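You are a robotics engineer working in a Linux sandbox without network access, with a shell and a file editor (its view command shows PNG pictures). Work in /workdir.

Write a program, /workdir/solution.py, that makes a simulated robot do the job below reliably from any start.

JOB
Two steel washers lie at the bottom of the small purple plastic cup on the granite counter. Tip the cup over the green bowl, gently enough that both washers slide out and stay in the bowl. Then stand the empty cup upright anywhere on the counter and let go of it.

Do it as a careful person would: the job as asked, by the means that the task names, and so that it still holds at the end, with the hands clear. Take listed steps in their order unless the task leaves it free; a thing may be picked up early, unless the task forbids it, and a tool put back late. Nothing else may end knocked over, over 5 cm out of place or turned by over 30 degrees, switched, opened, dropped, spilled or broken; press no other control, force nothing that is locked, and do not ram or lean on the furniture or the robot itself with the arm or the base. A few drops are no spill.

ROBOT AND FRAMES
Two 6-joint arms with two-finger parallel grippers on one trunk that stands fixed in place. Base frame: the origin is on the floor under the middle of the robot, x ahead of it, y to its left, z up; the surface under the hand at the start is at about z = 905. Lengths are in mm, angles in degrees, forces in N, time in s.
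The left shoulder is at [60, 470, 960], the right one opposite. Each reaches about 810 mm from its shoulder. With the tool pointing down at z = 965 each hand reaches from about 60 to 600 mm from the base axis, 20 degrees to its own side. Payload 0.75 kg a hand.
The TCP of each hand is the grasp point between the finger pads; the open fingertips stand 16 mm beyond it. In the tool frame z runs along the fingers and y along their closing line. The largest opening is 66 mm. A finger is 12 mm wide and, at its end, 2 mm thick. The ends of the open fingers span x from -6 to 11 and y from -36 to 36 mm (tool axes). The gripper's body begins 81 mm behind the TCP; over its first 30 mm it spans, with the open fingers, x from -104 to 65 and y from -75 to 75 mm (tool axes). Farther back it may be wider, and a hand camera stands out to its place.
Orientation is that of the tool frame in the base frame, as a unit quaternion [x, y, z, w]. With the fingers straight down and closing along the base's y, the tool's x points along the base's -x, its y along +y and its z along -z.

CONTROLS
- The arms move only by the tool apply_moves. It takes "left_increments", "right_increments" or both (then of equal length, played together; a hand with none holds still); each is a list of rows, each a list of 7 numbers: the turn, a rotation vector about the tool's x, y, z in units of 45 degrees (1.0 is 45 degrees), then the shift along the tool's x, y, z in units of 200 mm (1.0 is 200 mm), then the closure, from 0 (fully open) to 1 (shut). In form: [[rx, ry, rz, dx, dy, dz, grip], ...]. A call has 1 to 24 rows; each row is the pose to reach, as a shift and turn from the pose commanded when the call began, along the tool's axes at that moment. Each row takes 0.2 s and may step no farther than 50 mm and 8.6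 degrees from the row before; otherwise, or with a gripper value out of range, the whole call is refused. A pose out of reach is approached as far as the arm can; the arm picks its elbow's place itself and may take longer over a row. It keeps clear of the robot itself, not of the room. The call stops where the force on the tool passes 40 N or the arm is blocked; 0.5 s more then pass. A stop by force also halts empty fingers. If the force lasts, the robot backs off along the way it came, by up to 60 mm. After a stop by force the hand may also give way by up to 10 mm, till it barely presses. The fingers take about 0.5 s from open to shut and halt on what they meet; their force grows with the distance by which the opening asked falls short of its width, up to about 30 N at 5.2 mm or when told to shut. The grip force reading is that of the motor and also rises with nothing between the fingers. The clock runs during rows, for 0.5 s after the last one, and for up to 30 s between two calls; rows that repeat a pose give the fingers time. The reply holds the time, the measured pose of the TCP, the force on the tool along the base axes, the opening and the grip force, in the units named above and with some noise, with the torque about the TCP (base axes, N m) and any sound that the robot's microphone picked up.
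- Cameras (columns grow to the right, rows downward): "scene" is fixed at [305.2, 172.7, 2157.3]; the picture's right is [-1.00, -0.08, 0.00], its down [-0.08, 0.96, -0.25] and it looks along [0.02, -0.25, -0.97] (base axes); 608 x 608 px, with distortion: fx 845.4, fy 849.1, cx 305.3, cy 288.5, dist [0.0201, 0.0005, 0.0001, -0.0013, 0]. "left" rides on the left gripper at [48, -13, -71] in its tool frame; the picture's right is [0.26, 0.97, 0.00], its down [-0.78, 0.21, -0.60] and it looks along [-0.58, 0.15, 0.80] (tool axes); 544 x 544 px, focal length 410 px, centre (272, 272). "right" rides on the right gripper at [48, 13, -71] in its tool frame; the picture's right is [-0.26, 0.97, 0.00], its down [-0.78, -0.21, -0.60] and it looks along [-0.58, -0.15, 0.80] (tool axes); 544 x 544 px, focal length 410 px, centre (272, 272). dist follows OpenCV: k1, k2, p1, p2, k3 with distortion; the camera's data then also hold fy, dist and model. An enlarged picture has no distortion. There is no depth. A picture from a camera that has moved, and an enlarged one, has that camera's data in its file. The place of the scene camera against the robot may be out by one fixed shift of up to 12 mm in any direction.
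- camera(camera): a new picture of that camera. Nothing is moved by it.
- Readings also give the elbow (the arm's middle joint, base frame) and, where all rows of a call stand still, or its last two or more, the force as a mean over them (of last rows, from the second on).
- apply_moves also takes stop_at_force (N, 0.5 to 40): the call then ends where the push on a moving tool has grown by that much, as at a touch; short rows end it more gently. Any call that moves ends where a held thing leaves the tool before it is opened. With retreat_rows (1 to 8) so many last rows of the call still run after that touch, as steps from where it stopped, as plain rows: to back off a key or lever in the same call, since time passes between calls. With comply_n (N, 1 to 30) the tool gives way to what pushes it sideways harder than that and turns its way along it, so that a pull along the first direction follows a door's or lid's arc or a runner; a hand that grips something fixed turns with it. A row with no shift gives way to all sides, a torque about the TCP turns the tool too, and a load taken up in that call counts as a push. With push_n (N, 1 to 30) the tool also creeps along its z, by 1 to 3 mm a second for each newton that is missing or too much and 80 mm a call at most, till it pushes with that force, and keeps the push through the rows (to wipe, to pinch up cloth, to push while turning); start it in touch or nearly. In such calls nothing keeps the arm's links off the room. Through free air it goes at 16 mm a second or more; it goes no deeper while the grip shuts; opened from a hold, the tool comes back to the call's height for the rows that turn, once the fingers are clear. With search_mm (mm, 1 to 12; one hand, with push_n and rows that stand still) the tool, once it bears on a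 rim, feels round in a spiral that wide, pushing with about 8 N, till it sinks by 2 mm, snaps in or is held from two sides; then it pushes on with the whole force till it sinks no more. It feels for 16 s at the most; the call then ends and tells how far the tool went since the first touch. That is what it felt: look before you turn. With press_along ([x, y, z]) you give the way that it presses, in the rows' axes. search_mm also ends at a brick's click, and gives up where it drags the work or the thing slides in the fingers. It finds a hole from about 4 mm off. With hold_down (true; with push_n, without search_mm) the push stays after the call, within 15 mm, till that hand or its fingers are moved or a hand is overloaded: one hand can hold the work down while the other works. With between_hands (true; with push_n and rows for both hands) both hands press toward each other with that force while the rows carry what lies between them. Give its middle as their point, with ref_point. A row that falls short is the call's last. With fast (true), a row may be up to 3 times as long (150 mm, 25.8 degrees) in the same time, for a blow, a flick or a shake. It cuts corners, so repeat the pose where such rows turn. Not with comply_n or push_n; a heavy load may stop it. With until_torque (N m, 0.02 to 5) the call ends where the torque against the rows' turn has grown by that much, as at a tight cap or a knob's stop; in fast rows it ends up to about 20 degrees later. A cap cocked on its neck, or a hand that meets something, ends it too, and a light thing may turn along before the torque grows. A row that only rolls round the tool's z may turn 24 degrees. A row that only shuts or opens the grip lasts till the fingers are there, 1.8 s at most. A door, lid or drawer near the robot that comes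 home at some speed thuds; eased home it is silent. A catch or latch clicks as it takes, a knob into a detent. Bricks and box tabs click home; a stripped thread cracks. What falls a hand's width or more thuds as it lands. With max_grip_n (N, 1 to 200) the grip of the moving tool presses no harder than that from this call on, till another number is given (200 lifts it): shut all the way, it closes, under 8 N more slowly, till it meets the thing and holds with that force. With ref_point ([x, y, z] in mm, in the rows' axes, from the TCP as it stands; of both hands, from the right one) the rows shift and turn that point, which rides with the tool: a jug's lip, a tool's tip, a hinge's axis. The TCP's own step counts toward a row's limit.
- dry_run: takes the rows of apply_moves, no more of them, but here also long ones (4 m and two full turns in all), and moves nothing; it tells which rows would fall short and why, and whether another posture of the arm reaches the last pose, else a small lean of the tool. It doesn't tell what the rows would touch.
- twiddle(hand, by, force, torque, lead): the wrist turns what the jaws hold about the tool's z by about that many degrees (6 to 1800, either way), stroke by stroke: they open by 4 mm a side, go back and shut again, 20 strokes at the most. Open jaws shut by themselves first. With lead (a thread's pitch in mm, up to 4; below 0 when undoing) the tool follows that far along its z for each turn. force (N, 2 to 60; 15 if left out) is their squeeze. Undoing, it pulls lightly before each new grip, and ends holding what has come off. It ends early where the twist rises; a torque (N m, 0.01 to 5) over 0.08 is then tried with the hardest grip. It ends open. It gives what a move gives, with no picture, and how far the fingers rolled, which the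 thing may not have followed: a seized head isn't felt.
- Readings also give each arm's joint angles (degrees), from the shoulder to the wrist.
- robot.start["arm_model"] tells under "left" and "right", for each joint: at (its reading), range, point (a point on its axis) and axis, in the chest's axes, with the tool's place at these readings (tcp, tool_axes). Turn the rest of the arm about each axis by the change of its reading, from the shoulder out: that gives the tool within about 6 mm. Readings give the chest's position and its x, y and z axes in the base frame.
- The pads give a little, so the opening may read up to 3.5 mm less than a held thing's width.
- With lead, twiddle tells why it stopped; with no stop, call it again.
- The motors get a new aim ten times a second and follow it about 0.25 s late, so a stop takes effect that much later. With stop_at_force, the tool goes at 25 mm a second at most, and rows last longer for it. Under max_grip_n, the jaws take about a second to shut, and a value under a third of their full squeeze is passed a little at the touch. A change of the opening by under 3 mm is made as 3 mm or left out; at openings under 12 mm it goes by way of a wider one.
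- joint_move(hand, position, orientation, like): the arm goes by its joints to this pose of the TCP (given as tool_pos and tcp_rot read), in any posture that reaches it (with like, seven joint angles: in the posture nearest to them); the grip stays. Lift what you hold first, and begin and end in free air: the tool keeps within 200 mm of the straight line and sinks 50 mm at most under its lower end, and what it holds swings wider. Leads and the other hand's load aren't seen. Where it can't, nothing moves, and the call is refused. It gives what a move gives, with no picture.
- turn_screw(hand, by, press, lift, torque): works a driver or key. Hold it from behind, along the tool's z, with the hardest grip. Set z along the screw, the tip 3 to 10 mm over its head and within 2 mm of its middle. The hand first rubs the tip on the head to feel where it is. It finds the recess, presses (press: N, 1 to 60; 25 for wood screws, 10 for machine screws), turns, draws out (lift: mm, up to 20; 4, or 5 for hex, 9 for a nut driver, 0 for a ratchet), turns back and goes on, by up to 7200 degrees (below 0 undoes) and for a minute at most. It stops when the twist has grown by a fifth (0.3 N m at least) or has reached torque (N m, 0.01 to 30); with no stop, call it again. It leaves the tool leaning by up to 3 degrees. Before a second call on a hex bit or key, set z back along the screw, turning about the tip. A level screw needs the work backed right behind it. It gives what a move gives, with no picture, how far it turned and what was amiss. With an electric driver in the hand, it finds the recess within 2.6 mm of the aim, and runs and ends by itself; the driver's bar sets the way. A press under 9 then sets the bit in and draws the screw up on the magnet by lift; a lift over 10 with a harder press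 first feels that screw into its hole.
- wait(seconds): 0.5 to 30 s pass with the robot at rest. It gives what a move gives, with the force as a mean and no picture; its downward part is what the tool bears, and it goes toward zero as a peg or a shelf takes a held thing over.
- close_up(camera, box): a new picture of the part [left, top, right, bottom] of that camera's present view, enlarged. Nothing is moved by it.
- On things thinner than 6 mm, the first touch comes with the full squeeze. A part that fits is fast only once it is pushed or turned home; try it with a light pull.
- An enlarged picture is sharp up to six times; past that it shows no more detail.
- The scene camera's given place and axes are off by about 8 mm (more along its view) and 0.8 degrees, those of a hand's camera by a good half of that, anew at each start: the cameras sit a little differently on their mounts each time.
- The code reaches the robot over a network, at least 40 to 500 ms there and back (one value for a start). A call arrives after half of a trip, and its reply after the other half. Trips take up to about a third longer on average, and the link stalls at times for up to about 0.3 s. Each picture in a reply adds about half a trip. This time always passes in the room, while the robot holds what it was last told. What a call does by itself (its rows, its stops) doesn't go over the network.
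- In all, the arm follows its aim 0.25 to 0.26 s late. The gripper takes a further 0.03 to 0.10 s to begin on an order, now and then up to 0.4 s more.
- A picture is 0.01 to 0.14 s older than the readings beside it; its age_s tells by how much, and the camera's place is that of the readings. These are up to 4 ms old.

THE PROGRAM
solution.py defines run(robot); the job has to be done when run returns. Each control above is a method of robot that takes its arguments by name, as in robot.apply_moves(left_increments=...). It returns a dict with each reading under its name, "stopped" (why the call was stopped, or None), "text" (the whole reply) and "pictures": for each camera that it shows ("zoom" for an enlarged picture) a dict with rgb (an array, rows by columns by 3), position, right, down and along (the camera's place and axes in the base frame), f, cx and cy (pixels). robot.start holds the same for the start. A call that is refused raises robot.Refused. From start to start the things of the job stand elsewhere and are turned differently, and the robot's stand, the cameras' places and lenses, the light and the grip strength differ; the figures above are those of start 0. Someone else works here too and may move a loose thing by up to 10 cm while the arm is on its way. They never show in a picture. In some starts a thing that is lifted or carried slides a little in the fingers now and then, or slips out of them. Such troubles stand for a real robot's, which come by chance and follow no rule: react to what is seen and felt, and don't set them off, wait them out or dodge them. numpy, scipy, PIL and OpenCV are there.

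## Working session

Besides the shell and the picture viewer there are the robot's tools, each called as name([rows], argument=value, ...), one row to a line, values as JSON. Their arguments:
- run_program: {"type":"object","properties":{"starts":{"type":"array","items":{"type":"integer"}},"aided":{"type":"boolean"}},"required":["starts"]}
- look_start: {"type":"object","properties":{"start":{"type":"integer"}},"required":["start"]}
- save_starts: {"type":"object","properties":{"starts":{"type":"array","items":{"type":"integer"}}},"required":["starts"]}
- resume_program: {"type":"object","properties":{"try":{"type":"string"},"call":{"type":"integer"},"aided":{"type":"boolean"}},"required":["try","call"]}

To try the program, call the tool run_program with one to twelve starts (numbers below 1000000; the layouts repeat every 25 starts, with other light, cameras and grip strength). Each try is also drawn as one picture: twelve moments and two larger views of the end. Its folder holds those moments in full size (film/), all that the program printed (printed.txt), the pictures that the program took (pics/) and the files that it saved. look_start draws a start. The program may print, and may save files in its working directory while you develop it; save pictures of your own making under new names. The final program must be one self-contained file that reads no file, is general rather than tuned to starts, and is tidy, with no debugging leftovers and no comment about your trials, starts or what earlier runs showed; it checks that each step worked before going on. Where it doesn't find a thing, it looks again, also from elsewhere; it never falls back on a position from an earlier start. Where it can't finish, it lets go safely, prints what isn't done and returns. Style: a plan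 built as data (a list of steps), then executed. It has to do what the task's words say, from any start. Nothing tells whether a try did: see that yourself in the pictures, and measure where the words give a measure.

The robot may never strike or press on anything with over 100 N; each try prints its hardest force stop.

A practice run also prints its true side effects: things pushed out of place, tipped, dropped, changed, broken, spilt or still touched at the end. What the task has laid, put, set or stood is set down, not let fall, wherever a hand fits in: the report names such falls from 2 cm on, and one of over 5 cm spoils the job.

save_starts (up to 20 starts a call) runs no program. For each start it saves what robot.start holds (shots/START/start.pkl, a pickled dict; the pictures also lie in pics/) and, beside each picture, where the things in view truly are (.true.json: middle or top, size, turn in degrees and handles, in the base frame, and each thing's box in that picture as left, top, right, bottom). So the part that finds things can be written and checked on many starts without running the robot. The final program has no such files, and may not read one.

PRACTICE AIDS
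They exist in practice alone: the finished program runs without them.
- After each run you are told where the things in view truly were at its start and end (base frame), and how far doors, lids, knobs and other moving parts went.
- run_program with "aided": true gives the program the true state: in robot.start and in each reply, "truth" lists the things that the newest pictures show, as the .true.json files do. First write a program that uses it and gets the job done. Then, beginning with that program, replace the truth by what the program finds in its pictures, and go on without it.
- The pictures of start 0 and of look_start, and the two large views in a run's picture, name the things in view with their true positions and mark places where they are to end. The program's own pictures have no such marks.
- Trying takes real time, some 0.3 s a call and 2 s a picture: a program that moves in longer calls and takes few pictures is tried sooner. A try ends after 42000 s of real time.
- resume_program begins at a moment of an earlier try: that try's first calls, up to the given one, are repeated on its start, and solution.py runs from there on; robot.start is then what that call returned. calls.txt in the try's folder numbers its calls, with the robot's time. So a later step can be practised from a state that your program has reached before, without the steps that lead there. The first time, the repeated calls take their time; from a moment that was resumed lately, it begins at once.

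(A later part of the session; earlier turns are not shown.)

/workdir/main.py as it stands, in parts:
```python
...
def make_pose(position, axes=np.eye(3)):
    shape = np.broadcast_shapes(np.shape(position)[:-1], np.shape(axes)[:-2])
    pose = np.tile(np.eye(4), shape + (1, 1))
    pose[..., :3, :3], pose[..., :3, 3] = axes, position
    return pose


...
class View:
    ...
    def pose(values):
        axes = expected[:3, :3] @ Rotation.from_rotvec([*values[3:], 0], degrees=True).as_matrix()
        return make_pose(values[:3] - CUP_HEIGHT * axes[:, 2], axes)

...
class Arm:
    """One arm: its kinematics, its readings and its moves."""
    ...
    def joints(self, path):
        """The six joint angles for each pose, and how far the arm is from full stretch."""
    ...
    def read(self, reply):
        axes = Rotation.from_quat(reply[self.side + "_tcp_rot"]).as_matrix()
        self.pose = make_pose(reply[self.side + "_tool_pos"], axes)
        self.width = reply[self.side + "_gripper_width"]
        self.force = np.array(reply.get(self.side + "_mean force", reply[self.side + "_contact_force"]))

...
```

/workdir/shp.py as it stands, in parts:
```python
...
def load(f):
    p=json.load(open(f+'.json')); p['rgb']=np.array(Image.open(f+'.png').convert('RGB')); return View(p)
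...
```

```bash
cd /workdir && cat $(ls -d runs/*_start8 | tail -1)/printed.txt | sed "s/('cereal'[^)]*), //; s/\.0\b//g"
```

```text
0.543391607594008 left -73.44791432233184 33 [449.8 231.5 914. ] [441.7 -27.4 914. ]
  #1 t4.8 l n20 p[433.3, 287.7, 1070] F[1.2, 1.4, 7.2] w65.9 g0   [('toy cu', [450, 259, 957], 0), ('washer', [450, 259, 921], 0)]
  #2 camera left [('toy cu', [450, 259, 957], 0), ('washer', [450, 259, 921], 0)]
cup [453.9 262.7 997.2] [ 0.8  6.7 56.9] [-4.1 -4.1 -4.5]
  #3 t7.7 l n8 p[438.4, 316.8, 1006.6] F[2.8, -2.2, 5.7] w65.9 g0   [('toy cu', [450, 259, 957], 0), ('washer', [450, 259, 921], 0)]
  #4 t8.7 l n1 p[438.2, 317.4, 1003.1] F[2.8, -0.7, 5.9] w65.9 g0.1   [('toy cu', [450, 259, 957], 0), ('washer', [450, 259, 921], 0)]
  #5 camera left [('toy cu', [450, 259, 957], 0), ('washer', [450, 259, 921], 0)]
cup [450.  263.5 995.1] [-2.  -0.5 57.3] [-4.1 -4.1 -4.5]
  #6 t10.6 l n4 p[443.3, 290.1, 983.6] F[1.5, 0.4, 4.9] w65.9 g0.1   [('toy cu', [450, 259, 957], 0), ('washer', [450, 259, 921], 0)]
  #7 t11.5 l n1 p[442.6, 287.8, 982.9] F[-0.9, 1.4, 4.4] w65.9 g0   [('toy cu', [450, 259, 957], 0), ('washer', [450, 259, 921], 0)]
  #8 camera left [('toy cu', [450, 259, 957], 0), ('washer', [450, 259, 921], 0)]
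cup [448.7 263.9 996.7] [-2.4 -0.9 57.2] [-4.1 -4.1 -4.5]
  #9 t13.2 l n3 p[445.1, 266, 964.3] F[-12.3, 2.5, 2.2] w65.9 g0   [('toy cu', [450, 259, 957], 0), ('washer', [450, 259, 921], 0)]
  #10 t14.1 l n1 p[450.5, 265.5, 968.8] F[-14.5, 0.3, 0.2] w65.9 g0   [('toy cu', [450, 259, 957], 0), ('washer', [450, 259, 921], 0)]
  #11 camera left [('toy cu', [450, 259, 957], 0), ('washer', [450, 259, 921], 0)]
cup [447.7 263.6 996.9] [-2.3 -0.9 57.2] [-4.1 -4.1 -4.5]
  #12 t15.4 l n1 p[451, 265.4, 969.1] F[-4.5, 1.4, 0.9] w65.9 g0.1   [('toy cu', [450, 259, 957], 0), ('washer', [450, 259, 921], 0)]
  #13 t16.3 l n1 p[449.9, 265.4, 968.2] F[6.5, 0.4, 3.4] w65.9 g0.1   [('toy cu', [450, 259, 957], 0), ('washer', [450, 259, 921], 0)]
  #14 t17.3 l n1 p[448.5, 265.6, 966.6] F[8.1, -1.2, 1.4] w65.9 g0   [('toy cu', [450, 259, 957], 0), ('washer', [450, 259, 921], 0)]
  #15 t19.8 l n5 p[447.9, 265.2, 966.6] F[7.02, -0.63, 0.95] w49.1 g10.3   [('toy cu', [450, 259, 957], 0), ('washer', [450, 259, 921], 0)]
  #16 camera left [('toy cu', [450, 259, 957], 0), ('washer', [450, 259, 921], 0)]
closed [447.  264.  996.8] [-2.5 -0.3 57.2]
bias [-1.2 32.3 -2.1]
  #17 t25.5 l n23 p[440.3, 15.6, 1038] F[-15.9, 12.2, -5.5] w49.1 g10.8   [('toy cu', [439, 15, 1024], 3), ('washer', [438, 17, 989], 3)]
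  #18 camera left [('toy cu', [439, 15, 1025], 3), ('washer', [438, 17, 989], 3)]
held [ 26.    0.2 -16. ] [ 48.    0.4 -31.3] centre [ 440.5   15.1 1026. ] tilt 1.5
  #19 camera scene [('toy cu', [439, 15, 1025], 3), ('washer', [438, 17, 989], 3)]
  #20 t30.3 l n17 p[464.4, -1.6, 1017.7] F[-9.2, 7.8, 1.6] w49.1 g10.9   [('toy cu', [472, -9, 1012], 74), ('washer', [500, -25, 996], 74)]
  #21 camera left [('toy cu', [472, -9, 1012], 74), ('washer', [501, -27, 995], 74), ('washer', [500, -25, 996], 74)]
held [ 25.4   0.1 -15.5] [ 47.8   0.8 -31.5] centre [ 474.    -9.4 1014.4] tilt 76.5
  #22 camera scene [('toy cu', [472, -9, 1012], 74), ('washer', [501, -27, 995], 74), ('washer', [500, -25, 996], 74)]
  #23 t32.8 l n5 p[462.8, -6.8, 1009] F[5, -1.7, 5.6] w49.1 g10.5   [('toy cu', [469, -15, 1006], 87), ('washer', [496, -41, 997], 87), ('washer', [495, -40, 997], 87)]
  #24 camera left [('toy cu', [469, -15, 1005], 87), ('washer', [496, -41, 996], 87), ('washer', [495, -39, 996], 87)]
held [ 25.4   0.4 -15.3] [ 47.6   0.4 -31.9] centre [ 471.4  -16.4 1007.6] tilt 88.4
  #25 t35 l n5 p[460.3, -10, 1006] F[4, -3.3, 5.4] w49.1 g10.8   [('toy cu', [465, -20, 1004], 96), ('washer', [447, 6, 981], 175), ('washer', [437, 18, 978], 173)]
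  #26 camera left [('toy cu', [465, -20, 1004], 96), ('washer', [437, 2, 937], 171)]
held [ 25.4  -0.5 -15.7] [ 47.5   0.4 -32. ] centre [ 467.   -20.8 1007.1] tilt 96.9
  #27 t37 l n5 p[455.1, -12.5, 996.4] F[2.9, -1.1, 2.3] w49.1 g10.5   [('toy cu', [458, -23, 996], 103), ('washer', [442, -6, 933], 180)]
  #28 camera left [('toy cu', [458, -23, 996], 103), ('washer', [442, -6, 933], 180), ('washer', [444, -13, 931], 180)]
held [ 25.5  -0.7 -14.7] [ 48.4   0.  -30.7] centre [460.1 -24.4 999. ] tilt 104.5
  #29 t39.3 l n5 p[449.4, -14.3, 984.9] F[13.8, -9.2, 2.1] w49.1 g10.4   [('toy cu', [451, -25, 986], 108), ('washer', [442, -6, 933], 180), ('washer', [444, -13, 931], 180)]
  #30 camera left [('toy cu', [450, -25, 984], 108), ('washer', [442, -6, 933], 180), ('washer', [444, -13, 931], 180)]
held [ 25.7   0.3 -15.2] [ 47.6   1.6 -31.9] centre [451.5 -26.6 987.6] tilt 108.6
  #31 t41.4 l n5 p[444.4, -14.2, 974.2] F[19.5, -14.5, -2.1] w49.1 g9.9   [('toy cu', [444, -25, 977], 115), ('washer', [443, -6, 933], 178), ('washer', [444, -13, 931], 180)]
  #32 camera left [('toy cu', [444, -25, 977], 115), ('washer', [443, -6, 933], 178)]
held [ 23.1   0.1 -16.8] [ 48.6   1.7 -30.3] centre [444.3 -26.5 981.4] tilt 112.2
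  #33 t43.5 l n5 p[438.3, -15.3, 978.8] F[18.8, -16.1, -2.7] w48.9 g10.1   [('toy cu', [436, -26, 983], 121), ('washer', [442, -7, 933], 180)]
  #34 camera left [('toy cu', [436, -26, 984], 121), ('washer', [442, -7, 933], 180), ('washer', [444, -14, 931], 180)]
held [24.9  2.3 -6.3] [ 52.2   1.6 -23.6] centre [438.7 -32.2 984.7] tilt 124.1
  #35 t45.6 l n5 p[439.2, -13.9, 990.8] F[15.8, -12.9, -3.9] w48.9 g10.7   [('toy cu', [437, -24, 998], 127), ('washer', [442, -7, 933], 180), ('washer', [444, -14, 931], 180)]
  #36 camera left [('toy cu', [438, -24, 998], 128), ('cereal', [441, -1, 944], 0)]
unseen
  #37 t46.9 l n1 p[440.1, -13.7, 994.6] F[15.4, -12.7, -3.4] w48.9 g10.6   [('toy cu', [438, -24, 1002], 129), ('cereal', [441, -1, 944], 0)]
  #38 camera left [('toy cu', [438, -24, 1002], 129), ('cereal', [441, -1, 944], 0)]
unseen
  #39 camera scene [('toy cu', [438, -24, 1002], 129), ('cereal', [441, -1, 944], 0)]
  #40 t53.1 l n24 p[464.2, -1, 1009.2] F[15.7, -13, 0.9] w48.9 g10.3   [('toy cu', [472, -4, 1001], 58), ('cereal', [441, -1, 944], 0)]
  #41 t56.2 l n12 p[444.1, 12.1, 1017.7] F[15.6, -10.4, -2.4] w48.9 g10.4   [('toy cu', [443, 14, 1005], 9), ('cereal', [441, -1, 944], 0)]
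  #42 camera left [('toy cu', [442, 14, 1004], 9), ('cereal', [441, -1, 944], 0)]
held [ 26.3   0.3 -16.3] [ 49.9   0.8 -28.1] centre [ 444.2   14.7 1006.3] tilt 6.1
  #43 t61.5 l n21 p[448.5, 265.1, 978.3] F[14.2, -2.9, -4.3] w48.9 g10.2   [('toy cu', [449, 260, 968], 4), ('cereal', [440, 11, 944], 0)]
  #44 camera left [('toy cu', [449, 260, 968], 4), ('cereal', [440, 11, 944], 0)]
held [ 25.3   0.1 -18.1] [ 47.6   1.4 -31.8] centre [449.2 266.4 966.9] tilt 2.2
  #45 t63.2 l n3 p[447.3, 264.8, 976.7] F[8.53, -0.83, 1.92] w48.9 g10.5   [('toy cu', [448, 260, 967], 3), ('cereal', [440, 11, 944], 0)]
  #46 t64.5 l n3 p[447.5, 265.5, 975.5] F[5.3, -0.18, 4.08] w48.9 g10.6   [('toy cu', [449, 260, 965], 3), ('cereal', [440, 11, 944], 0)]
  #47 t65.8 l n3 p[447.9, 265.5, 974.9] F[3.23, 0.64, 5.5] w48.9 g10.2   [('toy cu', [449, 260, 965], 3), ('cereal', [440, 11, 944], 0)]
  #48 t67.2 l n3 p[447.3, 265.2, 972.2] F[2.46, 0.7, 6.07] w48.9 g10.2   [('toy cu', [448, 260, 962], 3), ('cereal', [440, 11, 944], 0)]
  #49 t68.5 l n3 p[447.2, 265.2, 969.8] F[2.4, 0.71, 6.01] w48.9 g10.1   [('toy cu', [448, 260, 960], 3), ('cereal', [440, 11, 944], 0)]
  #50 t69.8 l n3 p[447.5, 265.2, 967.5] F[2.01, 1, 6.89] w48.9 g9.8   [('toy cu', [449, 260, 958], 3), ('cereal', [440, 11, 944], 0)]
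  #51 camera left [('toy cu', [449, 260, 958], 3), ('cereal', [440, 11, 944], 0)]
held [ 25.5   0.4 -17.8] [ 48.1   1.9 -31.1] centre [448.7 266.6 956.2] tilt 4.4
  #52 t71.9 l n5 p[447.5, 265.3, 966.2] F[0.03, 0.12, 4.81] w65.9 g0   [('toy cu', [449, 262, 957], 0), ('cereal', [440, 11, 944], 0)]
  #53 t74.4 l n9 p[431.5, 315.8, 998.7] F[6.1, -1.6, -7] w65.9 g0.1   [('toy cu', [449, 262, 957], 0), ('cereal', [440, 11, 944], 0)]
  #54 t75.9 l n4 p[428.9, 316.4, 1051.5] F[0.5, -0.7, -9.2] w65.9 g0   [('toy cu', [449, 262, 957], 0), ('cereal', [440, 11, 944], 0)]
  #55 camera left [('toy cu', [449, 262, 957], 0), ('cereal', [440, 11, 944], 0)]
  #56 close_up scene [('toy cu', [449, 262, 957], 0), ('washer', [441, 5, 933], 180), ('washer', [442, -3, 931], 180)]
```

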